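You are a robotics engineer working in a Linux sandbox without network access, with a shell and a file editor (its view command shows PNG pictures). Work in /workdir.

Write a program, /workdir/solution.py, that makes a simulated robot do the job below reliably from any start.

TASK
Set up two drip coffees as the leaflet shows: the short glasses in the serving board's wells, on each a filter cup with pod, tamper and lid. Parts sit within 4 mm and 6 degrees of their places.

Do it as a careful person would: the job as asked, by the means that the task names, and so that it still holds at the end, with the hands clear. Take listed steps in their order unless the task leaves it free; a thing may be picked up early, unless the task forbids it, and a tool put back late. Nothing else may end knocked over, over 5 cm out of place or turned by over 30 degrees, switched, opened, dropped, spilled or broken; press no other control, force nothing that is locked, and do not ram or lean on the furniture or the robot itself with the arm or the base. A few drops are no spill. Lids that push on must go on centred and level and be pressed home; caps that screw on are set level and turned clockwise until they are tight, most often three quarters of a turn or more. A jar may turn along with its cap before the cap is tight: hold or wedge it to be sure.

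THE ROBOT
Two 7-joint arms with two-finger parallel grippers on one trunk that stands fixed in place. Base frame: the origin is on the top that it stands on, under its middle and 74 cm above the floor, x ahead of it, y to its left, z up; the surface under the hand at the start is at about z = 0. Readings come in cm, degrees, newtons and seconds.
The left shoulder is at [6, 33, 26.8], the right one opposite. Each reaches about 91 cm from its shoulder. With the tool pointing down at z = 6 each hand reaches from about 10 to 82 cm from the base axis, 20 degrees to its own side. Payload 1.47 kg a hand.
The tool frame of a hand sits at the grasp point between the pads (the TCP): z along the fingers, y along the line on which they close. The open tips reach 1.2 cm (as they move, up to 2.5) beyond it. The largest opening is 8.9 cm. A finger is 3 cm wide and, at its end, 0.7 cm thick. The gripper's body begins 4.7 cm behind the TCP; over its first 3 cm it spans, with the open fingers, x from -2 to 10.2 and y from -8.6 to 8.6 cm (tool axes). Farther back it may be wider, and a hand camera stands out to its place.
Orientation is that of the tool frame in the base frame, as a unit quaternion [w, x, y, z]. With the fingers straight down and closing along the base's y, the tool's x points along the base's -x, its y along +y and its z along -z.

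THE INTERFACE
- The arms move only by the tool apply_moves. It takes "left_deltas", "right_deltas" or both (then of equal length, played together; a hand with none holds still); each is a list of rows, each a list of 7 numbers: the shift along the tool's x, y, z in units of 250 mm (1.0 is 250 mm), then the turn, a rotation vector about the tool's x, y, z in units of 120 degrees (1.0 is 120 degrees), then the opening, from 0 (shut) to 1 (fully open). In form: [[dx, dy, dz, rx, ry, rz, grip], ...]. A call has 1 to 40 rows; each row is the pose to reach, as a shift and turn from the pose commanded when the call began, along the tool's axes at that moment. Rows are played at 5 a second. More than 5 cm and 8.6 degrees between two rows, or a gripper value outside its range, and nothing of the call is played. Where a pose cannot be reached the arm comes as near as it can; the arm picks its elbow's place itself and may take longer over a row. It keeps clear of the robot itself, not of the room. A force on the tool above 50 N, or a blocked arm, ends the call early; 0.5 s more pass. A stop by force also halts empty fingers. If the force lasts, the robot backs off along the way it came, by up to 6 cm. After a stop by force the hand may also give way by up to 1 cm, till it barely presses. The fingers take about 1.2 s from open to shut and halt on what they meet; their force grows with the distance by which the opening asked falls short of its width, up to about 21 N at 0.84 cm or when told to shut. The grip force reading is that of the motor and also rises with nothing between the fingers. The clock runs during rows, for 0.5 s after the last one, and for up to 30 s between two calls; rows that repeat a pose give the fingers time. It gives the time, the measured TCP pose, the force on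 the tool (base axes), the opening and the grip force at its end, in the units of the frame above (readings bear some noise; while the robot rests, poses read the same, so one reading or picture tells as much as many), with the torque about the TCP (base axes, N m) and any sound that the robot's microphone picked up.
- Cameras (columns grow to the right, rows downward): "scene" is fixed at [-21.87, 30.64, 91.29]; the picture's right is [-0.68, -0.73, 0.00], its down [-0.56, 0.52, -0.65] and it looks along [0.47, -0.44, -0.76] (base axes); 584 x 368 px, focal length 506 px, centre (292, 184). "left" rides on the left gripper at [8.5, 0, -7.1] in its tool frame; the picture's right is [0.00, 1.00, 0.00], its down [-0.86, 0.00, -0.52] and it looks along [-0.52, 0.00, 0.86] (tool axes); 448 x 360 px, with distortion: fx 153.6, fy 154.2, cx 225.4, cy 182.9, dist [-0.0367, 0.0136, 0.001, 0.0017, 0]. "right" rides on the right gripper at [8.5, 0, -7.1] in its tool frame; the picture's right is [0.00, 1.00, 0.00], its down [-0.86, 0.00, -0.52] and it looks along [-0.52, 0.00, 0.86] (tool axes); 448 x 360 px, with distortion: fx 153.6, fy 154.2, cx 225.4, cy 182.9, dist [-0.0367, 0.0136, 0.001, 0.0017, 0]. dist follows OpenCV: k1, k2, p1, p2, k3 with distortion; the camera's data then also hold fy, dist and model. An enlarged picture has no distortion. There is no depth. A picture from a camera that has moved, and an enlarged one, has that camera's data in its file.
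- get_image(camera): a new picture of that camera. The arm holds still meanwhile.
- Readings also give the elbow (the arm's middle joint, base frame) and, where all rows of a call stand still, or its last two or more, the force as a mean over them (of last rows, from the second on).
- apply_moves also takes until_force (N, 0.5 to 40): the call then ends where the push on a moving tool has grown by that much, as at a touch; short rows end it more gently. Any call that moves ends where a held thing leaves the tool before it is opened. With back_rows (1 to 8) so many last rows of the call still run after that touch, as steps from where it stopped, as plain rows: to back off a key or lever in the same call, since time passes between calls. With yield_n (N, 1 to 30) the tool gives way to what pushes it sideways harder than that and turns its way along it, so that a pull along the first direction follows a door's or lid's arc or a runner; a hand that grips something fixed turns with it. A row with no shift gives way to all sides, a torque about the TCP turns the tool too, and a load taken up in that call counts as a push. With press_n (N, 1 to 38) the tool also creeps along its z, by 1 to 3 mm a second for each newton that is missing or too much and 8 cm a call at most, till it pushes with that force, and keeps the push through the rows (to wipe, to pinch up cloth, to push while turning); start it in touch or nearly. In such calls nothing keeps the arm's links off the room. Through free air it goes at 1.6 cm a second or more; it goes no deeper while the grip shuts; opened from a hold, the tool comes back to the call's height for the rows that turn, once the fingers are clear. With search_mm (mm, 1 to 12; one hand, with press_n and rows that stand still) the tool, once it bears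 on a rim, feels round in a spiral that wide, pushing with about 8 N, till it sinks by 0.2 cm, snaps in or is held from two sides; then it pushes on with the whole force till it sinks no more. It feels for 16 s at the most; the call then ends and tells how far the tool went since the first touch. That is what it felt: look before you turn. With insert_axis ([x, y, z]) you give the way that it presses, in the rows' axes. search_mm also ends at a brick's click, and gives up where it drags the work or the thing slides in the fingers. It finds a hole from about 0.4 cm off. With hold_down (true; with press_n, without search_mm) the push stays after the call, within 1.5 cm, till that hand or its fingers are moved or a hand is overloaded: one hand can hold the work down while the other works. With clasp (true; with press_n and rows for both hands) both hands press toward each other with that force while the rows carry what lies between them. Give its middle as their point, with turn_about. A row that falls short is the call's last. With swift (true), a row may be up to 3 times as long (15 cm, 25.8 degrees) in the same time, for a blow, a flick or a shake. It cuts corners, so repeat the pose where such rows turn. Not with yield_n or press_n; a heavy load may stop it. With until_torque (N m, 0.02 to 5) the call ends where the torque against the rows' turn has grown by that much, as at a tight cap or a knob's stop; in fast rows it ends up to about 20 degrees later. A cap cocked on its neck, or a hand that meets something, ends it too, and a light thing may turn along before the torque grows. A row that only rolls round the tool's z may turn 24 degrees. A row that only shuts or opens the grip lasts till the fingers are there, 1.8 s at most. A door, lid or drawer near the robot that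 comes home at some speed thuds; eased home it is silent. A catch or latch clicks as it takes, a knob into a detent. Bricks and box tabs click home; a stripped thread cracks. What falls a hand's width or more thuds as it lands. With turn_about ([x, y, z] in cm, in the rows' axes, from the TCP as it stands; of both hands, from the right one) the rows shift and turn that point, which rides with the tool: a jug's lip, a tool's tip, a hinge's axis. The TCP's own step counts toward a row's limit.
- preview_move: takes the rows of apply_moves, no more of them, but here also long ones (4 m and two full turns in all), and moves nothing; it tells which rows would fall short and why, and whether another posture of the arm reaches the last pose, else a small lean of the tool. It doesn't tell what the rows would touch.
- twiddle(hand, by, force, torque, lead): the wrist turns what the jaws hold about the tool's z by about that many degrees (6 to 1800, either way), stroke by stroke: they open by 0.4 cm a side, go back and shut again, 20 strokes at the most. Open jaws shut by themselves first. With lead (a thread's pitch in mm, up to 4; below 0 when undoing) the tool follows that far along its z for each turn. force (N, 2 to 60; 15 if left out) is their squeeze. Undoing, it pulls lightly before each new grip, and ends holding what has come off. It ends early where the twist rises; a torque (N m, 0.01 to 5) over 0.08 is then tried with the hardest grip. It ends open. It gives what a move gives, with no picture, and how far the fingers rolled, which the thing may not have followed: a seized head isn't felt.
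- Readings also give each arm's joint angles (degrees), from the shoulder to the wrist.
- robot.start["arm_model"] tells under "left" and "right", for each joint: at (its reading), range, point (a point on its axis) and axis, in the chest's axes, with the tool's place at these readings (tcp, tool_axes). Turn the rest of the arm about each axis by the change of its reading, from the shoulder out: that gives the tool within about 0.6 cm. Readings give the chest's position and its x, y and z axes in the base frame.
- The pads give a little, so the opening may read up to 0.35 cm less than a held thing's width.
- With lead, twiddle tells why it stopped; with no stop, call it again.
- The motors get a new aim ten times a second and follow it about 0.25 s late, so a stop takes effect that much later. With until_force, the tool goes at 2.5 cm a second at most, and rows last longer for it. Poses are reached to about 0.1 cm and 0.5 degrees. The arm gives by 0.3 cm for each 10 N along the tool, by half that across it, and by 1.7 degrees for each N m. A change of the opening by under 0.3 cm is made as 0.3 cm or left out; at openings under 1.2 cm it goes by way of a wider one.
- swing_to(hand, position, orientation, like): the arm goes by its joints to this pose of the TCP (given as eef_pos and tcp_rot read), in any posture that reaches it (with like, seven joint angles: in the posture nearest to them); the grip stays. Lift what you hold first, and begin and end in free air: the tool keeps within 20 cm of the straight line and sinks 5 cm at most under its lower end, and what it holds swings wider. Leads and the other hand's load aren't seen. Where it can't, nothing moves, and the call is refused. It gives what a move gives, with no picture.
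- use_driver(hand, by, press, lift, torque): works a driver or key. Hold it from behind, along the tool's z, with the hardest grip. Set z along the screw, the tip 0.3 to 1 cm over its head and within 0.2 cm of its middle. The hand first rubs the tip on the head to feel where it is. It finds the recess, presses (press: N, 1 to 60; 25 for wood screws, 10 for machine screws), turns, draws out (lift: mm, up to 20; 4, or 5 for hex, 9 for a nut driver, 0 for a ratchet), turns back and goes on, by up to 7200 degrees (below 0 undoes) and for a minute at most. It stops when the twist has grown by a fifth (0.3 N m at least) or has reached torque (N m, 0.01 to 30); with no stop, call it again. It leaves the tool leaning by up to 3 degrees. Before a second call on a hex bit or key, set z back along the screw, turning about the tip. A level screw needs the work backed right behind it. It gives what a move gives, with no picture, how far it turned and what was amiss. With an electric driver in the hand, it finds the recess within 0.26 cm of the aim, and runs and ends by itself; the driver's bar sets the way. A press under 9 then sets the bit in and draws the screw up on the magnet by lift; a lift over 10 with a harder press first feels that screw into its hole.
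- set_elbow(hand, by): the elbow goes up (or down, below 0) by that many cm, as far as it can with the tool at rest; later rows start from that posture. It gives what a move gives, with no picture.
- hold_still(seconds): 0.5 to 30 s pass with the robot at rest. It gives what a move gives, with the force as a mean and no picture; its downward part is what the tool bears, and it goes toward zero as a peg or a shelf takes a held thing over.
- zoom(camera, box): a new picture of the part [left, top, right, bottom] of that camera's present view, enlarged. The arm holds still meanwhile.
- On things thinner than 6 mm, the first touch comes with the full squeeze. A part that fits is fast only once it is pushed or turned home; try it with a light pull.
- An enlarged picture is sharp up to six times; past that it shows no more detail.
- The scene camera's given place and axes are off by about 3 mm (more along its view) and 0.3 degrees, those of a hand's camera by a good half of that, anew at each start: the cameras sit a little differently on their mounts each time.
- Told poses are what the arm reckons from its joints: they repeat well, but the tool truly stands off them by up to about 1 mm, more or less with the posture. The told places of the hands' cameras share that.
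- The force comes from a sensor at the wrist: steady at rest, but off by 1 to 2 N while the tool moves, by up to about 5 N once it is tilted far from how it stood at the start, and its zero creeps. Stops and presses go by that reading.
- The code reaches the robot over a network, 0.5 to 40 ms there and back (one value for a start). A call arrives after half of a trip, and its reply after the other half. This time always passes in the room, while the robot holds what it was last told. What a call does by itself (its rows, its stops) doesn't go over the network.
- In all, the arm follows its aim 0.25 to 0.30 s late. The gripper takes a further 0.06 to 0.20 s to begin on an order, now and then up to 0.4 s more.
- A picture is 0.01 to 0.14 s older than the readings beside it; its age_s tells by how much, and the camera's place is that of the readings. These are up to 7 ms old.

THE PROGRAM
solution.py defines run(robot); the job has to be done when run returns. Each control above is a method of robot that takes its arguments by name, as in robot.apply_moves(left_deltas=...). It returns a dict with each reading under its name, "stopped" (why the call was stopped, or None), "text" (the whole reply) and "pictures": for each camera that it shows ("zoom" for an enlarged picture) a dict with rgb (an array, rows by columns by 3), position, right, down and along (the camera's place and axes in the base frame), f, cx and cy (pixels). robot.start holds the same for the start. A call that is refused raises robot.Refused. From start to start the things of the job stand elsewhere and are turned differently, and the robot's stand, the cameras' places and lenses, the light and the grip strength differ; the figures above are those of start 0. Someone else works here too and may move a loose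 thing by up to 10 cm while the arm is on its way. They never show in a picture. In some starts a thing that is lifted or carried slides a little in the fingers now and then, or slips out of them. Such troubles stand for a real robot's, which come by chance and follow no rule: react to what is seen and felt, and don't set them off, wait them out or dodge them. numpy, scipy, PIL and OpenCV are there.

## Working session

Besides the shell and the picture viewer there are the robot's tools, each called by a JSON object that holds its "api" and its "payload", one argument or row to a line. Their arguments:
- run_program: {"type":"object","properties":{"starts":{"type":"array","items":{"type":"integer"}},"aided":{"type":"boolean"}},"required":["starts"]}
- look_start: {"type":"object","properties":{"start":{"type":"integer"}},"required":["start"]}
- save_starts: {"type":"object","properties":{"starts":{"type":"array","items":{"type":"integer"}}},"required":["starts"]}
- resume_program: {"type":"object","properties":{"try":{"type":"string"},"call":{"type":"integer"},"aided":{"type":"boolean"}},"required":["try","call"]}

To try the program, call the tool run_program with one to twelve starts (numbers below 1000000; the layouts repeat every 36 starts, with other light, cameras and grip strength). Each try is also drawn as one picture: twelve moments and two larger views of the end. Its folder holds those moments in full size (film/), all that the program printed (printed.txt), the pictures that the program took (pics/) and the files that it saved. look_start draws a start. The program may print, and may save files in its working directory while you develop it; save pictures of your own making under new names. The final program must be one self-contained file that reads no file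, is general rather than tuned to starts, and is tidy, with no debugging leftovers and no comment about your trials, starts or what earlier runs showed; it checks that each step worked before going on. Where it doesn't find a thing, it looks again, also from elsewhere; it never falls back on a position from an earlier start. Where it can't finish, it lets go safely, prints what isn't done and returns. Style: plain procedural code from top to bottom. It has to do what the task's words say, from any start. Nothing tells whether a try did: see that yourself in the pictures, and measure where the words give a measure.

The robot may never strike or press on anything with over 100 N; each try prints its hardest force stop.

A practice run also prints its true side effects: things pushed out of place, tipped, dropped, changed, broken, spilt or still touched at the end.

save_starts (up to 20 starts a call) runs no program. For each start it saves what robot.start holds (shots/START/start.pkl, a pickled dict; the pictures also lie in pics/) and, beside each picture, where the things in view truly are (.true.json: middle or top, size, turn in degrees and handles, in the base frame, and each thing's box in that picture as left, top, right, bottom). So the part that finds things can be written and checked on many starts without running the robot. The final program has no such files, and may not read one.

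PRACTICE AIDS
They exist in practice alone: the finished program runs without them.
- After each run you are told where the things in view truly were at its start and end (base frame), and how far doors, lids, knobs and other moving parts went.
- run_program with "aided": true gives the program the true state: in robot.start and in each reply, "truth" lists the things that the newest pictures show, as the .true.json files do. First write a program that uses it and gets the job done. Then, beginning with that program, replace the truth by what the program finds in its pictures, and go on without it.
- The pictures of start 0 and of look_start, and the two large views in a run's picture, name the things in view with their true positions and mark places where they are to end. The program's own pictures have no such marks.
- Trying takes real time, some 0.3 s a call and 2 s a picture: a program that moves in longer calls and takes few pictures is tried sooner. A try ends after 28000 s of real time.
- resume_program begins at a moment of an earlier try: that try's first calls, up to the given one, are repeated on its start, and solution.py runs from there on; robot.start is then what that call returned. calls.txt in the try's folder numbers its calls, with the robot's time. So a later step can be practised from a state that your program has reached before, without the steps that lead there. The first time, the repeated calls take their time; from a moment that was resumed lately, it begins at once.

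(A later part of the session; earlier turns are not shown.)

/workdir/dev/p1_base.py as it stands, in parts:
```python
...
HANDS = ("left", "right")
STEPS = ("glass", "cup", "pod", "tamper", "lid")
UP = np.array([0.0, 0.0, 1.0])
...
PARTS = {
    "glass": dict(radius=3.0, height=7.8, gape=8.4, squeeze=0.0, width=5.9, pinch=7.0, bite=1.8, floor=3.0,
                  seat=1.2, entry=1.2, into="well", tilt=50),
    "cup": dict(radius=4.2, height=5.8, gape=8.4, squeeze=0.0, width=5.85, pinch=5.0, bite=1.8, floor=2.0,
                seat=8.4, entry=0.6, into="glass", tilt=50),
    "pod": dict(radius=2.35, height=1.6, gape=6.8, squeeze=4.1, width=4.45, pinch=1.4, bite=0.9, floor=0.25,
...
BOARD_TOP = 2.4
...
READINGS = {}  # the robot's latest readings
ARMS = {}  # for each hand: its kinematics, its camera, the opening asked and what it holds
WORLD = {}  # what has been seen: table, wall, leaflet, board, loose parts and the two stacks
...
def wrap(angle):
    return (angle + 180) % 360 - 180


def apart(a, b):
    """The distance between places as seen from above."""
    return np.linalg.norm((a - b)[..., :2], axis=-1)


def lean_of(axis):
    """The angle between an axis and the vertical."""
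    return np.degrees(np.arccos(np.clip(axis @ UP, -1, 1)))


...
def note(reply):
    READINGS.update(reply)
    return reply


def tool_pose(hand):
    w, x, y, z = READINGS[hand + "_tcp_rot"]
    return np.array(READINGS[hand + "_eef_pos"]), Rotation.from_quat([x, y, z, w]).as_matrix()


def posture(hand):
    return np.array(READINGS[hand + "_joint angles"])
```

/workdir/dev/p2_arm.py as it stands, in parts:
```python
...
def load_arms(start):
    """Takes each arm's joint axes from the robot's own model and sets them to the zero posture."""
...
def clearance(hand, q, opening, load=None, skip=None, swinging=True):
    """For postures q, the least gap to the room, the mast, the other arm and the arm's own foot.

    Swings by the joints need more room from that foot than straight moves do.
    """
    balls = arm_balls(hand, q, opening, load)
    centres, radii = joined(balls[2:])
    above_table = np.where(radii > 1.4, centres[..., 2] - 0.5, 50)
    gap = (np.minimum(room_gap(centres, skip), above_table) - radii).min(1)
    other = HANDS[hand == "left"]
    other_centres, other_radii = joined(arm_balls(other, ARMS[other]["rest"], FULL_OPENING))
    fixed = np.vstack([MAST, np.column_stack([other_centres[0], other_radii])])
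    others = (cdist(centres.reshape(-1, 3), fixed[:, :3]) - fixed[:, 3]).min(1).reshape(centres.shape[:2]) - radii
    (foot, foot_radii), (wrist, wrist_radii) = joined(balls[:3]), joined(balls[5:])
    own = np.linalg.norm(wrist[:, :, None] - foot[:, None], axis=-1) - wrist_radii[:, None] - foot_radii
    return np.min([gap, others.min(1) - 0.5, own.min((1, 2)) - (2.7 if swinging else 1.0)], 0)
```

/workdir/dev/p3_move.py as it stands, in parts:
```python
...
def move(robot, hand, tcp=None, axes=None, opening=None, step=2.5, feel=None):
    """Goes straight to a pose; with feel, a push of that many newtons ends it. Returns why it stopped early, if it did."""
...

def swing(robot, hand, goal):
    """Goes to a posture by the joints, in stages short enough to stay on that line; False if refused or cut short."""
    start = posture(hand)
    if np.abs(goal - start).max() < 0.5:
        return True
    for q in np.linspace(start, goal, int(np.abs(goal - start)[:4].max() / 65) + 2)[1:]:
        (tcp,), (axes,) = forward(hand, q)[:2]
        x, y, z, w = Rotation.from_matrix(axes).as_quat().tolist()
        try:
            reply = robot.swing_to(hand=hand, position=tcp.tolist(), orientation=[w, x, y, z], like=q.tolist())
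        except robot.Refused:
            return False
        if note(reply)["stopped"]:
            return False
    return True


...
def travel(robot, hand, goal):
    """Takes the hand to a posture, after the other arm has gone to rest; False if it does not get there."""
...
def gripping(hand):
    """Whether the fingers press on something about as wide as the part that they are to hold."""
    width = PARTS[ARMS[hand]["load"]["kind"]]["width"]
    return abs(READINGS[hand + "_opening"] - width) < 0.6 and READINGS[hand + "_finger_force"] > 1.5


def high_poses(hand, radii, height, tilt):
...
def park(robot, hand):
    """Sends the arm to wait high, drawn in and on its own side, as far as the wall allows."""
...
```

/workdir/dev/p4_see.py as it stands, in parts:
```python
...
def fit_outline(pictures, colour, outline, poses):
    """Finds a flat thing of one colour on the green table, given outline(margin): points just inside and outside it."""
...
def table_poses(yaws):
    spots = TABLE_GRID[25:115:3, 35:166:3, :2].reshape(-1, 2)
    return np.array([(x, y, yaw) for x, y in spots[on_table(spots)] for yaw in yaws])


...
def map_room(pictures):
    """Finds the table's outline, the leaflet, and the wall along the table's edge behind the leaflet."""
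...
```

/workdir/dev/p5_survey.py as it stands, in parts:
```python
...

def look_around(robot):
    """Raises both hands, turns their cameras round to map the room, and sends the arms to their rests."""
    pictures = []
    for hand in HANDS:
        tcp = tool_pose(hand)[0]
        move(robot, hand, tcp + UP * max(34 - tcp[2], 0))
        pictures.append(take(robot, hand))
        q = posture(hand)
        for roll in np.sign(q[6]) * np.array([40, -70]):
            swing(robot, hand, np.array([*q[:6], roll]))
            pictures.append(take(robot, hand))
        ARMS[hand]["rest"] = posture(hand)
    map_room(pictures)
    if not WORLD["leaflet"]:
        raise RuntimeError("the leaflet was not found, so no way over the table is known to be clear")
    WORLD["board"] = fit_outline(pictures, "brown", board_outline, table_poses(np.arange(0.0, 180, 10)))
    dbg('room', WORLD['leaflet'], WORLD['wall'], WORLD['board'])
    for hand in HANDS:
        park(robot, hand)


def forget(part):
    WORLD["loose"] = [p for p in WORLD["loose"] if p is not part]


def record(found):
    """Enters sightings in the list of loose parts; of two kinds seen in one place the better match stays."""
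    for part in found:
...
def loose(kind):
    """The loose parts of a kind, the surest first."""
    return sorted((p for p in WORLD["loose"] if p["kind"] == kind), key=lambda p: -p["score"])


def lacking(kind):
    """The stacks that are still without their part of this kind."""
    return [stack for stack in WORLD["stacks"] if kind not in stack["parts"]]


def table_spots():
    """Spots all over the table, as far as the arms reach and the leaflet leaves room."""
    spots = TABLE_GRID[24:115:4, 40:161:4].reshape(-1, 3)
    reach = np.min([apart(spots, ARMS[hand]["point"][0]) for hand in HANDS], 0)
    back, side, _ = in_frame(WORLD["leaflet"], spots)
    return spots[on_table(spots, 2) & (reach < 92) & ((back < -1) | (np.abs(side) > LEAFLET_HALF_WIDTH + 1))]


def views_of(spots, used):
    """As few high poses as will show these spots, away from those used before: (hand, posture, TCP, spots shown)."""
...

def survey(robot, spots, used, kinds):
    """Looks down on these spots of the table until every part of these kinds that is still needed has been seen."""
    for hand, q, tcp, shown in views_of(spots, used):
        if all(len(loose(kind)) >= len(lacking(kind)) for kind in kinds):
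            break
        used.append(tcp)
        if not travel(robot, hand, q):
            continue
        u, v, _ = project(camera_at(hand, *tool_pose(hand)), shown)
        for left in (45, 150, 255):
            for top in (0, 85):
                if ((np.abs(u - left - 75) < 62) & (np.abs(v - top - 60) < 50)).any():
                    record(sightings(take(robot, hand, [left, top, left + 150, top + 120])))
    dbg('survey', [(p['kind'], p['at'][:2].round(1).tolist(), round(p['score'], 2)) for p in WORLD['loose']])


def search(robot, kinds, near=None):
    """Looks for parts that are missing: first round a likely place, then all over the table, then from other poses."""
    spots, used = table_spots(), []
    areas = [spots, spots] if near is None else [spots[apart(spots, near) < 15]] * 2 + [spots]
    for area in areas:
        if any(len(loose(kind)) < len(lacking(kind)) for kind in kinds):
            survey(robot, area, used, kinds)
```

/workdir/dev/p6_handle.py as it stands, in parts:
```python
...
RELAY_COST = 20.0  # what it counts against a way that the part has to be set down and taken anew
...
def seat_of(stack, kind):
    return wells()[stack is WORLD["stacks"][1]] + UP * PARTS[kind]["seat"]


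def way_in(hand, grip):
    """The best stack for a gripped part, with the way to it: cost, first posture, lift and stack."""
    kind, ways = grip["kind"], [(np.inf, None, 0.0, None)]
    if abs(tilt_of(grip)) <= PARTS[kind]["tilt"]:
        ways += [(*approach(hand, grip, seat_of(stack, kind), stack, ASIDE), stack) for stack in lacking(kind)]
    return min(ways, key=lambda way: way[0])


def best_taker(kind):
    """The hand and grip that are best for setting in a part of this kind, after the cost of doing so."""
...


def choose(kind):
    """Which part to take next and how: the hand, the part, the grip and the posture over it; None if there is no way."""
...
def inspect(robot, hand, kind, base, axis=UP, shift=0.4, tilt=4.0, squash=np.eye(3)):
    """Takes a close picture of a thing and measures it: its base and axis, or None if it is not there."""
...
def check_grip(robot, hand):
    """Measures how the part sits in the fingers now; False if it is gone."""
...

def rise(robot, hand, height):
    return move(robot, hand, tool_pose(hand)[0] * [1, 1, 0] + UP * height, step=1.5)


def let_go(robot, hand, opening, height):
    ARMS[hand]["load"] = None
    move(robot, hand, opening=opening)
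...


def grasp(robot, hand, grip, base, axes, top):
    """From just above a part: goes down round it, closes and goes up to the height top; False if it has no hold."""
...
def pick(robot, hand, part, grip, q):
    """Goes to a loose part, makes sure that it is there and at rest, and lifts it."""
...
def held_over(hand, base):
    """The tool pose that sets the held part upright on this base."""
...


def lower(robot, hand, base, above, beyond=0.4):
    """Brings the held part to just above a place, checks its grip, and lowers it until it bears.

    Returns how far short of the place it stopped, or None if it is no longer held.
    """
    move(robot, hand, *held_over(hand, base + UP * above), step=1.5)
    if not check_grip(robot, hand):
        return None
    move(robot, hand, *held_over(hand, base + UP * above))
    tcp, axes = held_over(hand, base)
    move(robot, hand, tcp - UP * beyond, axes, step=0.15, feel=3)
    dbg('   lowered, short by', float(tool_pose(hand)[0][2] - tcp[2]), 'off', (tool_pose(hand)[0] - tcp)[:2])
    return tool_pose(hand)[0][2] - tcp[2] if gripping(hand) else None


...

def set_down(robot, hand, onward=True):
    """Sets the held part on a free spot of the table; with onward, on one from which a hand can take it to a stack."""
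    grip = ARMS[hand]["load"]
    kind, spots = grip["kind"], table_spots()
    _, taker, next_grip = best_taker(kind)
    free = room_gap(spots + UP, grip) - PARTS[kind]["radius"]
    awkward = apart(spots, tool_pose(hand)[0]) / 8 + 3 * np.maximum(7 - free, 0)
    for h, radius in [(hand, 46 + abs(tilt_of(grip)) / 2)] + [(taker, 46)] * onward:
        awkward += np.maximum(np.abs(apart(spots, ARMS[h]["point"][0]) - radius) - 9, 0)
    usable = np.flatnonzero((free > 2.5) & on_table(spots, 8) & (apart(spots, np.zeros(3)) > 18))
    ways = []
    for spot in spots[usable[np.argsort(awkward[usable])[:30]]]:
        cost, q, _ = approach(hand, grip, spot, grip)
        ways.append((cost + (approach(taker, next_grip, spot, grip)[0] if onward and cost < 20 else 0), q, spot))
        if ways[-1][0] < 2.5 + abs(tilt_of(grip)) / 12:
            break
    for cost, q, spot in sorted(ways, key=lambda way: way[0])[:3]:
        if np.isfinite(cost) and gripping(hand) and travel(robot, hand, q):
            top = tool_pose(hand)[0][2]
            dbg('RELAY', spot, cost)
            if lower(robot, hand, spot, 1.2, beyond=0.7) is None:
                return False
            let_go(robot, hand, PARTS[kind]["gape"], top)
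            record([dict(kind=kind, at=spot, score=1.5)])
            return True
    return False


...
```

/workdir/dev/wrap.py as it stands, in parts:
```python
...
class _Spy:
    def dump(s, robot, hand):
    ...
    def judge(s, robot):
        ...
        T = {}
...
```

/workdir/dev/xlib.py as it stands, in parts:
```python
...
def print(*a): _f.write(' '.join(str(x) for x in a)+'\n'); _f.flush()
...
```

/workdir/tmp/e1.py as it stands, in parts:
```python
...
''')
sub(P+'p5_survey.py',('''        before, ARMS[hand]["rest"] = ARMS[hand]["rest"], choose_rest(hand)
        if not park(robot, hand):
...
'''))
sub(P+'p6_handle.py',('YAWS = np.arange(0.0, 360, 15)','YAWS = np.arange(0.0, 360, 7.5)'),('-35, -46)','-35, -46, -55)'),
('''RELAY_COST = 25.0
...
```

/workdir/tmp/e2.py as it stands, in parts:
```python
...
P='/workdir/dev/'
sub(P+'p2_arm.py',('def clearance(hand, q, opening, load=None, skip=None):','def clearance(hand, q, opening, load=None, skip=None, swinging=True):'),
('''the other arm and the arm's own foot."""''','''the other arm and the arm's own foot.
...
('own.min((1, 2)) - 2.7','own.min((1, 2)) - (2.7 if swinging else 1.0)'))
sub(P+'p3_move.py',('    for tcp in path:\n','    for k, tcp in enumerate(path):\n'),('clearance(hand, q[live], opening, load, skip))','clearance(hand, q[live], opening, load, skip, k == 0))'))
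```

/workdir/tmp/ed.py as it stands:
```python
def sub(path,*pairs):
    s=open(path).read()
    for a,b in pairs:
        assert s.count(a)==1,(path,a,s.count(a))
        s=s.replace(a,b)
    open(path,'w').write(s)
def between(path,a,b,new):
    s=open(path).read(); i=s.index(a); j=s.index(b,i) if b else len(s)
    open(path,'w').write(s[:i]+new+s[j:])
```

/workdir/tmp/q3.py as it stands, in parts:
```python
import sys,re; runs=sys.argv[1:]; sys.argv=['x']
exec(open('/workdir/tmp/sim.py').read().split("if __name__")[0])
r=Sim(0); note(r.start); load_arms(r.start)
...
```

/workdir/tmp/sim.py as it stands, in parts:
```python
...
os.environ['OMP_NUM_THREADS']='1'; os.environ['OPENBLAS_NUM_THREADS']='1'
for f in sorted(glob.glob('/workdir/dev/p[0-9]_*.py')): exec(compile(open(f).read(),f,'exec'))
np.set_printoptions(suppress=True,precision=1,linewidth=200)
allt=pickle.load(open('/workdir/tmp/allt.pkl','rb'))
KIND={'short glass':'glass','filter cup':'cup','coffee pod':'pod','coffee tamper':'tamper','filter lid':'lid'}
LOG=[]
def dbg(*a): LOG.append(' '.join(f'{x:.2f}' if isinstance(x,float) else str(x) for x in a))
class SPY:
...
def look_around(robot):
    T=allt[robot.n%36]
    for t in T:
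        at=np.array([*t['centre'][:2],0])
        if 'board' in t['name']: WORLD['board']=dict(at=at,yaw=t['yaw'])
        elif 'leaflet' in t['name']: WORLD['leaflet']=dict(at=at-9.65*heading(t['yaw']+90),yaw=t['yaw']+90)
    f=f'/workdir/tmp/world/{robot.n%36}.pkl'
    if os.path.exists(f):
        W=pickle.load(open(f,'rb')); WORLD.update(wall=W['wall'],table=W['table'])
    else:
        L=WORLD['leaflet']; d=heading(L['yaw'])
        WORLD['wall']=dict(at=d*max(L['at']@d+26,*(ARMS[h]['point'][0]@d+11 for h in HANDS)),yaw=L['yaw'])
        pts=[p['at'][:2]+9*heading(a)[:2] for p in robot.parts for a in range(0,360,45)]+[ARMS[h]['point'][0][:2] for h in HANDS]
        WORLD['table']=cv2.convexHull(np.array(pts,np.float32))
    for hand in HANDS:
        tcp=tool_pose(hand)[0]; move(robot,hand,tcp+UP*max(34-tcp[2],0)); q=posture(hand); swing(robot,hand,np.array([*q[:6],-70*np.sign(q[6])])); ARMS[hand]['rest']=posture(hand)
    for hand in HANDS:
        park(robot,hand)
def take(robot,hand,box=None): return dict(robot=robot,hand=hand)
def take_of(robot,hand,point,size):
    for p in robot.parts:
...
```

```bash
cd /workdir && cat > tmp/e3.py <<'EOF'
import sys; sys.path.insert(0,'/workdir/tmp')
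from ed import *
P='/workdir/dev/'
sub(P+'p2_arm.py',('Swings by the joints need more room from that foot than straight moves do.','Swings by the joints need more room from the robot itself than straight moves do.'),
('    return np.min([gap, others.min(1) - 0.5, own.min((1, 2)) - (2.7 if swinging else 1.0)], 0)',
 '    return np.minimum(gap, np.minimum(others.min(1), own.min((1, 2)) - 0.6) - (2.1 if swinging else 0.4))'))
between(P+'p5_survey.py','def look_around(','def forget(','''def look_around(robot):
    """Raises both hands and turns their cameras round to map the room; False if the leaflet does not show."""
    pictures = []
    for height, rolls in ((34, (40, -70)), (42, (-150, -20, 90))):
        for hand in HANDS:
            rise(robot, hand, max(height, tool_pose(hand)[0][2]))
            pictures.append(take(robot, hand))
            q = posture(hand)
            for roll in np.sign(robot.start[hand + "_joint angles"][6]) * np.array(rolls):
                swing(robot, hand, np.array([*q[:6], roll]))
                pictures.append(take(robot, hand))
            ARMS[hand]["rest"] = posture(hand)
        map_room(pictures)
        if WORLD["leaflet"]:
            WORLD["board"] = board_in(pictures)
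            dbg('room', WORLD['leaflet'], WORLD['wall'], WORLD['board'])
            for hand in HANDS:
                park(robot, hand)
            return True
    return False


def board_in(pictures):
    return fit_outline(pictures, "brown", board_outline, table_poses(np.arange(0.0, 180, 10)))


''')
sub(P+'p5_survey.py',('def survey(','''def find_board(robot):
    """Looks down on the table, first round the board's last place, until the board shows; False if it never does."""
    before, spots = WORLD["board"], table_spots()
    for area in [spots[apart(spots, before["at"]) < 6], spots] if before else [spots]:
        for hand, q, _, _ in views_of(area, []):
            board = travel(robot, hand, q) and board_in([take(robot, hand)])
            dbg('BOARD', board)
            if board:
                if before and abs(wrap(board["yaw"] - before["yaw"])) > 90:
                    board["yaw"] += 180
                WORLD["board"] = board
                return True
    return False


def survey('''))
sub(P+'p6_handle.py',('''def rise(robot, hand, height):
    return move(robot, hand, tool_pose(hand)[0] * [1, 1, 0] + UP * height, step=1.5)


''',''))
sub(P+'p3_move.py',('def swing(','''def rise(robot, hand, height):
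    move(robot, hand, tool_pose(hand)[0] * [1, 1, 0] + UP * height, step=1.5)


def swing('''),
('''    """Whether the fingers press on something about as wide as the part that they are to hold."""
    width = PARTS[ARMS[hand]["load"]["kind"]]["width"]
    return abs(READINGS[hand + "_opening"] - width) < 0.6 and READINGS[hand + "_finger_force"] > 1.5
''','''    """Whether the fingers press on something about as wide as the part that they are to hold."""
    load = ARMS[hand]["load"]
    fits = load and abs(READINGS[hand + "_opening"] - PARTS[load["kind"]]["width"]) < 0.6
    return bool(fits and READINGS[hand + "_finger_force"] > 1.5)
'''))
between(P+'p6_handle.py','def lower(','def set_down(','''def lower(robot, hand, base, beyond):
    """Lowers the held part toward a place, and beyond it, until it bears; returns how far short of the place it stopped."""
    tcp, axes = held_over(hand, base)
    move(robot, hand, tcp - UP * beyond, axes, step=0.15, feel=3)
    dbg('   lowered, short by', float(tool_pose(hand)[0][2] - tcp[2]), 'off', (tool_pose(hand)[0] - tcp)[:2])
    return tool_pose(hand)[0][2] - tcp[2]


def insert(robot, hand, seat):
    """Brings the held part to just above the rim, checks its grip, and lowers it into its seat; False if it hangs up."""
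    kind = ARMS[hand]["load"]["kind"]
    rim = seat + UP * PARTS[kind]["entry"]
    move(robot, hand, *held_over(hand, rim + UP * 0.8), step=1.5)
    if not check_grip(robot, hand):
        return False
    move(robot, hand, *held_over(hand, rim + UP * 0.8))
    if kind == "pod":  # the fingers do not fit into the cup beside it, so it is let go just inside the rim
        return lower(robot, hand, rim - UP * 0.3, 0.0) < 0.45
    return lower(robot, hand, seat, 0.4) < 0.45


def set_in(robot, hand, stack, q, lift):
    """Sets the held part in its stack, checks by eye that it sits right, and takes it again if it does not."""
    kind = ARMS[hand]["load"]["kind"]
    part, seat = PARTS[kind], seat_of(stack, kind)
    under = seat * [1, 1, 0] + UP * (BOARD_TOP if kind == "glass" else PARTS[part["into"]]["seat"])
    if not (travel(robot, hand, q) and gripping(hand)):
        return False
    seen = inspect(robot, hand, part["into"], under, tilt=1.0) or inspect(robot, hand, part["into"], under, shift=(1, 1, 0.3), tilt=1.0)
    if not seen:
        ARMS[hand]["shunned"].append(q)
        find_board(robot)
        return False
    view, seat = tool_pose(hand), seat + seen[0] - under
    aim = seat - np.clip(stack["offset"], -0.08, 0.08)
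    move(robot, hand, *held_over(hand, aim + UP * lift))
    top = tool_pose(hand)[0][2]
    for tries_left in (2, 1, 0):
        if not insert(robot, hand, aim) and gripping(hand):
            rise(robot, hand, top)
            return False
        grip, axes = ARMS[hand]["load"], tool_pose(hand)[1]
        let_go(robot, hand, part["width"] + (0.7 if kind == "tamper" else 1.8), top)
        move(robot, hand, *view)
        seen = inspect(robot, hand, kind, seat) or inspect(robot, hand, kind, seat + UP * 0.5, shift=0.8, tilt=12.0)
        if not seen:
            return False
        offset = (seen[0] - seat) * [1, 1, 0] + stack["offset"]
        dbg('PLACED', kind, 'rel', seen[0] - seat, 'abs', offset[:2], 'lean', float(lean_of(seen[1])))
        if (np.linalg.norm(offset) < 0.28 and lean_of(seen[1]) < 4) or kind == "pod" or not tries_left:
            break
        aim = aim - np.clip(0.7 * offset, -0.15, 0.15)
        base = seen[0] + (seen[1] - UP) * part["pinch"]
        move(robot, hand, (base - axes @ grip["base"]) * [1, 1, 0] + UP * top, axes)
        if not grasp(robot, hand, grip, base, axes, top):
            break
    if np.linalg.norm(offset) > 0.4 or lean_of(seen[1]) > 6:
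        print(f"Not done well: a {kind} sits {np.linalg.norm(offset):.1f} cm off its place and leans by {lean_of(seen[1]):.0f} degrees.")
    stack["parts"].append(kind)
    if kind in ("glass", "cup"):
        stack["offset"] = offset
    return True


''')
between(P+'p6_handle.py','            if lower(robot, hand, spot, 1.2',None,'''            move(robot, hand, *held_over(hand, spot + UP * 1.5), step=1.5)
            check_grip(robot, hand)
            lower(robot, hand, spot, 0.9)
            let_go(robot, hand, PARTS[kind]["gape"], top)
            record([dict(kind=kind, at=spot, score=1.5)])
            return True
    return False


def deliver(robot, hand):
    """Takes the held part to a stack, or else to a spot on the way there; the hand is empty afterward."""
    kind = ARMS[hand]["load"]["kind"]
    for _ in range(5):
        if not check_grip(robot, hand):
            break
        cost, q, lift, stack = way_in(hand, ARMS[hand]["load"])
        direct = cost < RELAY_COST or cost < best_taker(kind)[0] + RELAY_COST
        if set_in(robot, hand, stack, q, lift) if direct else set_down(robot, hand):
            return
    if gripping(hand) and set_down(robot, hand, onward=False):
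        return
    WORLD["lost"] = tool_pose(hand)[0]
    dbg('LOST', kind, WORLD['lost'], gripping(hand))
    SPY.dump(robot, hand)
    if gripping(hand):
        lower(robot, hand, WORLD["lost"] * [1, 1, 0], 0.9)
    let_go(robot, hand, PARTS[kind]["gape"], WORLD["lost"][2])


def do_step(robot, kind):
    """Gives both stacks their part of this kind; False if that fails."""
    for _ in range(12):
        search(robot, [kind], WORLD["lost"])
        choice = loose(kind) and choose(kind)
        if not choice:
            break
        if pick(robot, *choice):
            deliver(robot, choice[0])
        if not lacking(kind):
            return True
    return False


def run(robot):
    note(robot.start)
    load_arms(robot.start)
    WORLD.update(table=None, wall=None, leaflet=None, board=None, lost=None, loose=[],
                 stacks=[dict(parts=[], offset=np.zeros(3)) for _ in range(2)])
    if not look_around(robot) or not (WORLD["board"] or find_board(robot)):
        print("Nothing is done: the leaflet or the board was not found.")
        return
    search(robot, STEPS)
    for kind in STEPS:
        if not do_step(robot, kind):
            break
    for hand in HANDS:
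        park(robot, hand)
    missing = [f"{len(lacking(kind))} x {kind}" for kind in STEPS if lacking(kind)]
    print("Not set in: " + ", ".join(missing) if missing else "All parts of both coffees are set in.")
    SPY.judge(robot)
''')
sub('/workdir/tmp/sim.py',('''        park(robot,hand)
''','''        park(robot,hand)
    return True
'''),('def dbg(*a): LOG','_print=print\ndef print(*a,**k):\n    if not str(a[0]).startswith("All parts"): _print(*a,**k)\ndef dbg(*a): LOG'))
EOF
python3 tmp/e3.py && ./build.sh && (python3 tmp/sim.py '[2,31,29,14,33,22]' NOROUTE,EXC > tmp/a.txt & python3 tmp/sim.py '[30,28,8,19,16,23]' NOROUTE,EXC > tmp/b.txt; wait; cat tmp/a.txt tmp/b.txt | grep -v '^$' | cut -c1-200)
```

```text
2 done 10 swings 54 short 0 relays 1 noroute 0 costs [1, 11, 1, 13, 0, 5, 1, 25, 4, 1, 6] t10
31 done 10 swings 47 short 0 relays 1 noroute 1 costs [1, 6, 0, 4, 0, 3, 4, 29, 3, 0, 3] t8
NOROUTE left [-40. -45.   0. 129.   0.  96.   0.] [100. -72.   0. 150.   0.  90.   0.] [8.4 2.1]
29 done 10 swings 67 short 0 relays 0 noroute 0 costs [1, 1, 0, 4, 0, 0, 0, 0, 0, 0] t8
14 done 10 swings 61 short 0 relays 0 noroute 0 costs [1, 1, 5, 4, 0, 0, 0, 0, 0, 0] t8
33 done 10 swings 52 short 0 relays 0 noroute 0 costs [1, 5, 0, 0, 1, 4, 3, 4, 0, 0] t8
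22 done 10 swings 46 short 0 relays 0 noroute 0 costs [1, 4, 2, 5, 0, 0, 0, 0, 0, 0] t7
30 done 10 swings 62 short 0 relays 1 noroute 0 costs [1, 1, 0, 3, 0, 0, 0, 22, 0, 0, 0] t8
28 done 10 swings 55 short 0 relays 0 noroute 0 costs [1, 5, 0, 6, 0, 0, 0, 12, 0, 0] t8
8 done 10 swings 53 short 0 relays 1 noroute 0 costs [1, 7, 0, 0, 0, 22, 0, 0, 1, 0, 0] t8
19 done 10 swings 60 short 0 relays 1 noroute 0 costs [1, 8, 0, 0, 0, 0, 0, 23, 0, 0, 0] t9
16 done 10 swings 54 short 0 relays 1 noroute 0 costs [1, 1, 0, 4, 0, 0, 0, 24, 0, 0, 2] t10
23 done 10 swings 52 short 0 relays 0 noroute 0 costs [1, 4, 0, 6, 0, 3, 0, 0, 0, 4] t8
```

{"api": "run_program", "payload": {
  "starts": [36,37,39,40,41,42,43,45,46,47,48,49],
  "aided": true
}}

```text
start 36: the program ran to its end; ended at 292 s after 276 calls; force stops 0; side effects: none; picture: runs/014_start36/film.png
truly, at the start (base frame, cm): serving board middle [32.7, -3.4, 1.2], turned -79.0 degrees; short glass middle [12.6, 1.3, 3.9], turned 133.0 degrees; filter cup middle [31.4, 33.1, 2.9], turned 34.0 degrees; coffee pod middle [19.3, -9.1, 0.8], turned -12.0 degrees; coffee tamper middle [41.5, 10.0, 1.5], turned 23.0 degrees; filter lid middle [45.6, -9.4, 1.5], turned -164.0 degrees; short glass middle [16.7, -18.3, 3.9], turned -152.0 degrees; filter cup middle [36.1, -40.8, 2.9], turned -76.0 degrees; coffee pod middle [38.9, -29.5, 0.8], turned 129.0 degrees; coffee tamper middle [32.1, -21.2, 1.5], turned -157.0 degrees; filter lid middle [49.7, -28.9, 1.5], turned -73.0 degrees; coffee leaflet middle [66.4, -0.4, 13.3], turned -84.0 degrees
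truly, at the end (base frame, cm): serving board middle [32.6, -3.4, 1.2], turned -79.0 degrees; short glass middle [31.4, 2.8, 5.1], turned 162.0 degrees; filter cup middle [33.8, -9.5, 11.3], turned 12.0 degrees; coffee pod middle [34.0, -9.4, 10.0], turned 5.0 degrees; coffee tamper middle [41.5, 10.0, 1.5], turned 23.0 degrees; filter lid middle [45.6, -9.4, 1.5], turned -164.0 degrees; short glass middle [33.7, -9.6, 5.1], turned -168.0 degrees; filter cup middle [31.4, 2.8, 11.3], turned -8.0 degrees; coffee tamper middle [31.5, 2.7, 12.3], turned -142.0 degrees; filter lid middle [49.7, -28.9, 1.5], turned -73.0 degrees
Not set in: 1 x tamper, 2 x lid

start 37: the program ran to its end; ended at 368 s after 303 calls; force stops 0; side effects: none; picture: runs/014_start37/film.png
truly, at the start (base frame, cm): serving board middle [43.4, -18.2, 1.2], turned -32.0 degrees; short glass middle [41.4, -31.1, 3.9], turned 51.0 degrees; filter cup middle [8.2, -7.7, 2.9], turned 146.0 degrees; coffee pod middle [24.1, -27.5, 0.8], turned -84.0 degrees; coffee tamper middle [26.3, -8.1, 1.5], turned -65.0 degrees; filter lid middle [35.5, 4.0, 1.5], turned 81.0 degrees; short glass middle [44.8, -45.2, 3.9], turned -28.0 degrees; filter cup middle [67.4, -38.3, 2.9], turned -126.0 degrees; coffee pod middle [59.0, -32.4, 0.8], turned -68.0 degrees; coffee tamper middle [62.6, -15.9, 1.5], turned 17.0 degrees; filter lid middle [43.2, -3.0, 1.5], turned -135.0 degrees; coffee leaflet middle [67.3, 7.4, 13.3], turned -36.0 degrees
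truly, at the end (base frame, cm): serving board middle [43.4, -18.2, 1.2], turned -32.0 degrees; short glass middle [38.3, -14.9, 5.1], turned 81.0 degrees; filter cup middle [38.3, -14.9, 11.3], turned 177.0 degrees; filter lid middle [48.7, -21.6, 15.1], turned 43.0 degrees; short glass middle [48.6, -21.6, 5.1], turned 2.0 degrees; filter cup middle [48.7, -21.6, 11.3], turned -104.0 degrees; filter lid middle [38.4, -15.1, 15.1], turned -142.0 degrees
All parts of both coffees are set in.

start 39: the program ran to its end; ended at 403 s after 336 calls; force stops 0; side effects: none; picture: runs/014_start39/film.png
truly, at the start (base frame, cm): serving board middle [28.2, -9.7, 1.2], turned -56.0 degrees; short glass middle [13.2, -9.7, 3.9], turned 41.0 degrees; filter cup middle [6.2, 13.4, 2.9], turned -151.0 degrees; coffee pod middle [41.9, -11.0, 0.8], turned 88.0 degrees; coffee tamper middle [37.7, 3.6, 1.5], turned -12.0 degrees; filter lid middle [29.2, 15.8, 1.5], turned 25.0 degrees; short glass middle [37.3, -32.8, 3.9], turned 145.0 degrees; filter cup middle [52.3, -34.1, 2.9], turned 153.0 degrees; coffee pod middle [18.5, -18.5, 0.8], turned -17.0 degrees; coffee tamper middle [27.0, -28.6, 1.5], turned -91.0 degrees; filter lid middle [57.1, -19.5, 1.5], turned 13.0 degrees; coffee leaflet middle [57.9, 9.1, 13.3], turned -57.0 degrees
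truly, at the end (base frame, cm): serving board middle [28.2, -9.7, 1.2], turned -56.0 degrees; short glass middle [24.7, -4.5, 5.1], turned 34.0 degrees; filter cup middle [24.8, -4.4, 11.3], turned -121.0 degrees; filter lid middle [31.6, -14.9, 15.1], turned 2.0 degrees; short glass middle [31.6, -14.8, 5.1], turned -177.0 degrees; filter cup middle [31.7, -14.9, 11.3], turned -170.0 degrees; filter lid middle [24.9, -4.7, 15.5], turned 74.0 degrees
Not done well: a lid sits 0.1 cm off its place and leans by 6 degrees.
All parts of both coffees are set in.

start 40: the program ran to its end; ended at 154 s after 180 calls; force stops 0; side effects: none; picture: runs/014_start40/film.png
truly, at the start (base frame, cm): serving board middle [42.2, 22.1, 1.2], turned -139.0 degrees; short glass middle [70.4, 40.7, 3.9], turned 12.0 degrees; filter cup middle [53.0, 52.3, 2.9], turned -168.0 degrees; coffee pod middle [61.7, 29.8, 0.8], turned -24.0 degrees; coffee tamper middle [76.5, 20.4, 1.5], turned 88.0 degrees; filter lid middle [26.5, 10.8, 1.5], turned 12.0 degrees; short glass middle [10.1, 21.0, 3.9], turned 146.0 degrees; filter cup middle [32.5, 32.2, 2.9], turned -97.0 degrees; coffee pod middle [28.8, -8.2, 0.8], turned 6.0 degrees; coffee tamper middle [49.2, 5.5, 1.5], turned -24.0 degrees; filter lid middle [16.7, 2.2, 1.5], turned -132.0 degrees; coffee leaflet middle [57.4, -9.9, 13.3], turned -135.0 degrees
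truly, at the end (base frame, cm): serving board middle [42.2, 22.1, 1.2], turned -139.0 degrees; short glass middle [70.4, 40.7, 3.9], turned 12.0 degrees; filter cup middle [53.0, 52.3, 2.9], turned -168.0 degrees; coffee pod middle [61.7, 29.8, 0.8], turned -24.0 degrees; coffee tamper middle [76.5, 20.4, 1.5], turned 88.0 degrees; filter lid middle [26.5, 10.8, 1.5], turned 12.0 degrees; short glass middle [10.1, 21.0, 3.9], turned 146.0 degrees; filter cup middle [32.5, 32.2, 2.9], turned -97.0 degrees; coffee pod middle [28.8, -8.2, 0.8], turned 6.0 degrees; coffee tamper middle [49.2, 5.5, 1.5], turned -24.0 degrees; filter lid middle [16.7, 2.2, 1.5], turned -132.0 degrees
Not set in: 2 x glass, 2 x cup, 2 x pod, 2 x tamper, 2 x lid

start 41: the program ran to its end; ended at 243 s after 200 calls; force stops 0; side effects: none; picture: runs/014_start41/film.png
truly, at the start (base frame, cm): serving board middle [33.0, -0.6, 1.2], turned 83.0 degrees; short glass middle [47.0, 16.1, 3.9], turned 72.0 degrees; filter cup middle [35.6, 39.7, 2.9], turned 5.0 degrees; coffee pod middle [47.9, 7.1, 0.8], turned -54.0 degrees; coffee tamper middle [16.1, 14.2, 1.5], turned -26.0 degrees; filter lid middle [37.9, 24.7, 1.5], turned -44.0 degrees; short glass middle [37.2, -20.6, 3.9], turned 132.0 degrees; filter cup middle [11.4, -21.4, 2.9], turned 157.0 degrees; coffee pod middle [40.1, -30.8, 0.8], turned 92.0 degrees; coffee tamper middle [18.6, 6.3, 1.5], turned -101.0 degrees; filter lid middle [47.4, -8.8, 1.5], turned 15.0 degrees; coffee leaflet middle [65.4, -2.5, 13.3], turned -99.0 degrees
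truly, at the end (base frame, cm): serving board middle [33.0, -0.6, 1.2], turned 83.0 degrees; short glass middle [33.8, 5.5, 5.1], turned 49.0 degrees; filter cup middle [35.6, 39.7, 2.9], turned 5.0 degrees; coffee pod middle [47.9, 7.1, 0.8], turned -54.0 degrees; coffee tamper middle [16.1, 14.2, 1.5], turned -26.0 degrees; filter lid middle [37.9, 24.7, 1.5], turned -44.0 degrees; short glass middle [37.2, -20.6, 3.9], turned 132.0 degrees; filter cup middle [11.4, -21.4, 2.9], turned 157.0 degrees; coffee pod middle [40.1, -30.8, 0.8], turned 92.0 degrees; coffee tamper middle [18.6, 6.3, 1.5], turned -101.0 degrees; filter lid middle [47.4, -8.8, 1.5], turned 15.0 degrees
Not set in: 1 x glass, 2 x cup, 2 x pod, 2 x tamper, 2 x lid

start 42: the program ran to its end; ended at 334 s after 305 calls; force stops 0; side effects: none; picture: runs/014_start42/film.png
truly, at the start (base frame, cm): serving board middle [34.5, -18.7, 1.2], turned -80.0 degrees; short glass middle [16.1, 4.2, 3.9], turned 2.0 degrees; filter cup middle [14.3, -20.0, 2.9], turned 61.0 degrees; coffee pod middle [32.9, 0.7, 0.8], turned 26.0 degrees; coffee tamper middle [24.5, 19.8, 1.5], turned 10.0 degrees; filter lid middle [46.7, 6.4, 1.5], turned 27.0 degrees; short glass middle [52.9, -51.7, 3.9], turned 172.0 degrees; filter cup middle [38.7, -53.1, 2.9], turned -167.0 degrees; coffee pod middle [20.0, -33.8, 0.8], turned -2.0 degrees; coffee tamper middle [48.4, -7.8, 1.5], turned -175.0 degrees; filter lid middle [52.8, -22.1, 1.5], turned -149.0 degrees; coffee leaflet middle [63.1, 3.8, 13.3], turned -76.0 degrees
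truly, at the end (base frame, cm): serving board middle [34.5, -18.7, 1.2], turned -80.0 degrees; short glass middle [35.7, -24.8, 5.1], turned -59.0 degrees; filter cup middle [35.5, -24.8, 11.3], turned -7.0 degrees; coffee tamper middle [24.5, 20.3, 1.5], turned 7.0 degrees; filter lid middle [46.7, 6.4, 1.5], turned 27.0 degrees; short glass middle [33.5, -12.6, 5.1], turned -124.0 degrees; filter cup middle [33.3, -12.6, 11.3], turned -99.0 degrees; coffee pod middle [35.7, -24.8, 10.0], turned 3.0 degrees; coffee tamper middle [33.3, -12.7, 12.3], turned 168.0 degrees; filter lid middle [52.8, -22.1, 1.5], turned -149.0 degrees
Not set in: 1 x tamper, 2 x lid

start 43: the program ran to its end; ended at 312 s after 261 calls; force stops 0; side effects: none; picture: runs/014_start43/film.png
truly, at the start (base frame, cm): serving board middle [42.2, -19.9, 1.2], turned -31.0 degrees; short glass middle [37.2, -32.4, 3.9], turned -128.0 degrees; filter cup middle [12.9, 1.1, 2.9], turned -23.0 degrees; coffee pod middle [25.2, -32.6, 0.8], turned -33.0 degrees; coffee tamper middle [19.6, -14.3, 1.5], turned 106.0 degrees; filter lid middle [54.1, -10.2, 1.5], turned -48.0 degrees; short glass middle [33.8, -43.6, 3.9], turned 130.0 degrees; filter cup middle [54.4, -57.5, 2.9], turned -117.0 degrees; coffee pod middle [45.4, -39.6, 0.8], turned -75.0 degrees; coffee tamper middle [70.7, -30.1, 1.5], turned 68.0 degrees; filter lid middle [62.1, -24.6, 1.5], turned -66.0 degrees; coffee leaflet middle [49.6, 11.1, 13.3], turned -34.0 degrees
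truly, at the end (base frame, cm): serving board middle [42.2, -19.9, 1.2], turned -31.0 degrees; short glass middle [47.6, -23.1, 5.1], turned -114.0 degrees; filter cup middle [36.9, -16.7, 11.3], turned -8.0 degrees; filter lid middle [36.9, -16.8, 15.1], turned -18.0 degrees; short glass middle [36.8, -16.8, 5.1], turned -176.0 degrees; filter cup middle [47.6, -23.1, 11.3], turned -73.0 degrees; filter lid middle [47.5, -23.1, 15.1], turned -64.0 degrees; coffee leaflet middle [49.6, 11.1, 13.3], turned -34.0 degrees
All parts of both coffees are set in.

start 45: the program ran to its end; ended at 346 s after 281 calls; force stops 0; side effects: none; picture: runs/014_start45/film.png
truly, at the start (base frame, cm): serving board middle [33.6, -9.4, 1.2], turned -88.0 degrees; short glass middle [13.4, -0.3, 3.9], turned -131.0 degrees; filter cup middle [13.1, 18.3, 2.9], turned -59.0 degrees; coffee pod middle [41.7, 11.1, 0.8], turned 29.0 degrees; coffee tamper middle [48.0, -17.0, 1.5], turned -21.0 degrees; filter lid middle [46.8, -2.2, 1.5], turned -41.0 degrees; short glass middle [13.8, -9.6, 3.9], turned -4.0 degrees; filter cup middle [55.8, -31.8, 2.9], turned -44.0 degrees; coffee pod middle [27.1, -38.2, 0.8], turned 93.0 degrees; coffee tamper middle [35.9, -40.3, 1.5], turned -106.0 degrees; filter lid middle [20.7, -19.2, 1.5], turned -154.0 degrees; coffee leaflet middle [64.8, 3.9, 13.3], turned -87.0 degrees
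truly, at the end (base frame, cm): serving board middle [33.6, -9.4, 1.2], turned -88.0 degrees; short glass middle [33.9, -15.6, 5.1], turned -169.0 degrees; filter cup middle [34.0, -15.7, 11.3], turned -23.0 degrees; filter lid middle [33.9, -15.8, 15.1], turned -64.0 degrees; short glass middle [33.4, -3.2, 5.1], turned -34.0 degrees; filter cup middle [33.3, -3.3, 11.3], turned 0.0 degrees; filter lid middle [33.3, -3.2, 15.1], turned -132.0 degrees
All parts of both coffees are set in.

start 46: the program ran to its end; ended at 168 s after 163 calls; force stops 0; side effects: none; picture: runs/014_start46/film.png
truly, at the start (base frame, cm): serving board middle [30.2, -8.7, 1.2], turned -78.0 degrees; short glass middle [38.3, 16.6, 3.9], turned -48.0 degrees; filter cup middle [22.3, 15.7, 2.9], turned 78.0 degrees; coffee pod middle [13.7, 5.8, 0.8], turned 163.0 degrees; coffee tamper middle [43.7, -9.0, 1.5], turned -146.0 degrees; filter lid middle [43.5, 7.1, 1.5], turned 70.0 degrees; short glass middle [49.0, -28.6, 3.9], turned -10.0 degrees; filter cup middle [33.2, -43.1, 2.9], turned 65.0 degrees; coffee pod middle [38.2, -27.8, 0.8], turned 3.0 degrees; coffee tamper middle [14.2, -14.0, 1.5], turned -12.0 degrees; filter lid middle [45.2, -18.0, 1.5], turned 160.0 degrees; coffee leaflet middle [62.7, 5.5, 13.3], turned -81.0 degrees
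truly, at the end (base frame, cm): serving board middle [30.2, -8.7, 1.2], turned -78.0 degrees; short glass middle [36.3, 8.4, 2.8], turned -1.0 degrees; filter cup middle [22.3, 15.7, 2.9], turned 78.0 degrees; coffee tamper middle [43.7, -9.0, 1.5], turned -146.0 degrees; filter lid middle [45.5, 5.4, 1.5], turned 64.0 degrees; short glass middle [28.9, -2.6, 5.1], turned 35.0 degrees; filter cup middle [33.2, -43.1, 2.9], turned 65.0 degrees; coffee pod middle [38.2, -27.8, 0.8], turned 3.0 degrees; coffee tamper middle [14.2, -14.0, 1.5], turned -12.0 degrees; filter lid middle [45.2, -18.0, 1.5], turned 160.0 degrees
Not set in: 1 x glass, 2 x cup, 2 x pod, 2 x tamper, 2 x lid

start 47: the program ran to its end; ended at 328 s after 264 calls; force stops 0; side effects: none; picture: runs/014_start47/film.png
truly, at the start (base frame, cm): serving board middle [29.8, -23.0, 1.2], turned -48.0 degrees; short glass middle [11.8, -11.8, 3.9], turned -58.0 degrees; filter cup middle [22.7, -0.7, 2.9], turned -67.0 degrees; coffee pod middle [16.4, 10.2, 0.8], turned 4.0 degrees; coffee tamper middle [36.3, 6.1, 1.5], turned 155.0 degrees; filter lid middle [40.4, -2.9, 1.5], turned -103.0 degrees; short glass middle [63.3, -46.1, 3.9], turned 17.0 degrees; filter cup middle [46.8, -51.5, 2.9], turned -116.0 degrees; coffee pod middle [54.8, -40.5, 0.8], turned 93.0 degrees; coffee tamper middle [23.9, -44.4, 1.5], turned 25.0 degrees; filter lid middle [50.8, -31.8, 1.5], turned -19.0 degrees; coffee leaflet middle [55.1, 5.8, 13.3], turned -56.0 degrees
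truly, at the end (base frame, cm): serving board middle [29.8, -23.0, 1.2], turned -48.0 degrees; short glass middle [25.6, -18.5, 5.1], turned -81.0 degrees; filter cup middle [33.9, -27.8, 11.3], turned -68.0 degrees; filter lid middle [33.8, -27.9, 15.1], turned -126.0 degrees; short glass middle [34.0, -27.7, 5.1], turned 39.0 degrees; filter cup middle [25.5, -18.5, 11.3], turned -58.0 degrees; filter lid middle [25.6, -18.4, 15.1], turned 18.0 degrees
All parts of both coffees are set in.

start 48: the program ran to its end; ended at 354 s after 277 calls; force stops 0; side effects: none; picture: runs/014_start48/film.png
truly, at the start (base frame, cm): serving board middle [24.5, -28.1, 1.2], turned 63.0 degrees; short glass middle [16.9, -5.9, 3.9], turned -98.0 degrees; filter cup middle [19.0, 10.4, 2.9], turned -74.0 degrees; coffee pod middle [29.5, 5.7, 0.8], turned -137.0 degrees; coffee tamper middle [47.6, 13.3, 1.5], turned -85.0 degrees; filter lid middle [47.3, -14.7, 1.5], turned 154.0 degrees; short glass middle [46.0, -57.7, 3.9], turned 63.0 degrees; filter cup middle [15.8, -57.5, 2.9], turned 30.0 degrees; coffee pod middle [37.3, -50.3, 0.8], turned 19.0 degrees; coffee tamper middle [45.1, -45.1, 1.5], turned 161.0 degrees; filter lid middle [43.3, -27.3, 1.5], turned 163.0 degrees; coffee leaflet middle [65.6, -33.3, 13.3], turned -88.0 degrees
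truly, at the end (base frame, cm): serving board middle [24.5, -28.1, 1.2], turned 63.0 degrees; short glass middle [27.4, -22.6, 5.1], turned -91.0 degrees; filter cup middle [27.5, -22.6, 11.3], turned -82.0 degrees; filter lid middle [27.4, -22.7, 15.1], turned 132.0 degrees; short glass middle [21.8, -33.6, 5.1], turned -147.0 degrees; filter cup middle [21.8, -33.6, 11.3], turned -22.0 degrees; filter lid middle [21.8, -33.5, 15.1], turned -100.0 degrees
All parts of both coffees are set in.

start 49: the program ran to its end; ended at 511 s after 402 calls; force stops 0; side effects: none; picture: runs/014_start49/film.png
truly, at the start (base frame, cm): serving board middle [20.2, -13.1, 1.2], turned -165.0 degrees; short glass middle [20.4, 2.9, 3.9], turned -173.0 degrees; filter cup middle [12.4, 16.1, 2.9], turned 111.0 degrees; coffee pod middle [30.0, 7.9, 0.8], turned 68.0 degrees; coffee tamper middle [36.0, 29.3, 1.5], turned 72.0 degrees; filter lid middle [42.0, -12.8, 1.5], turned -57.0 degrees; short glass middle [42.4, 5.5, 3.9], turned -9.0 degrees; filter cup middle [35.3, -27.8, 2.9], turned -6.0 degrees; coffee pod middle [34.5, -39.4, 0.8], turned -70.0 degrees; coffee tamper middle [18.8, -29.3, 1.5], turned -14.0 degrees; filter lid middle [43.1, 19.5, 1.5], turned -105.0 degrees; coffee leaflet middle [62.1, 10.1, 13.3], turned -75.0 degrees
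truly, at the end (base frame, cm): serving board middle [20.2, -13.1, 1.2], turned -165.0 degrees; short glass middle [26.2, -11.7, 5.1], turned 166.0 degrees; filter cup middle [14.3, -14.8, 11.3], turned -39.0 degrees; coffee tamper middle [26.4, -11.7, 12.3], turned 12.0 degrees; filter lid middle [42.0, -12.8, 1.5], turned -57.0 degrees; short glass middle [14.2, -14.8, 5.1], turned -10.0 degrees; filter cup middle [26.3, -11.6, 11.3], turned -5.0 degrees; coffee pod middle [14.3, -14.7, 10.0], turned -129.0 degrees; coffee tamper middle [18.8, -29.3, 1.5], turned -14.0 degrees; filter lid middle [43.1, 19.5, 1.5], turned -105.0 degrees
Not set in: 1 x tamper, 2 x lid
```

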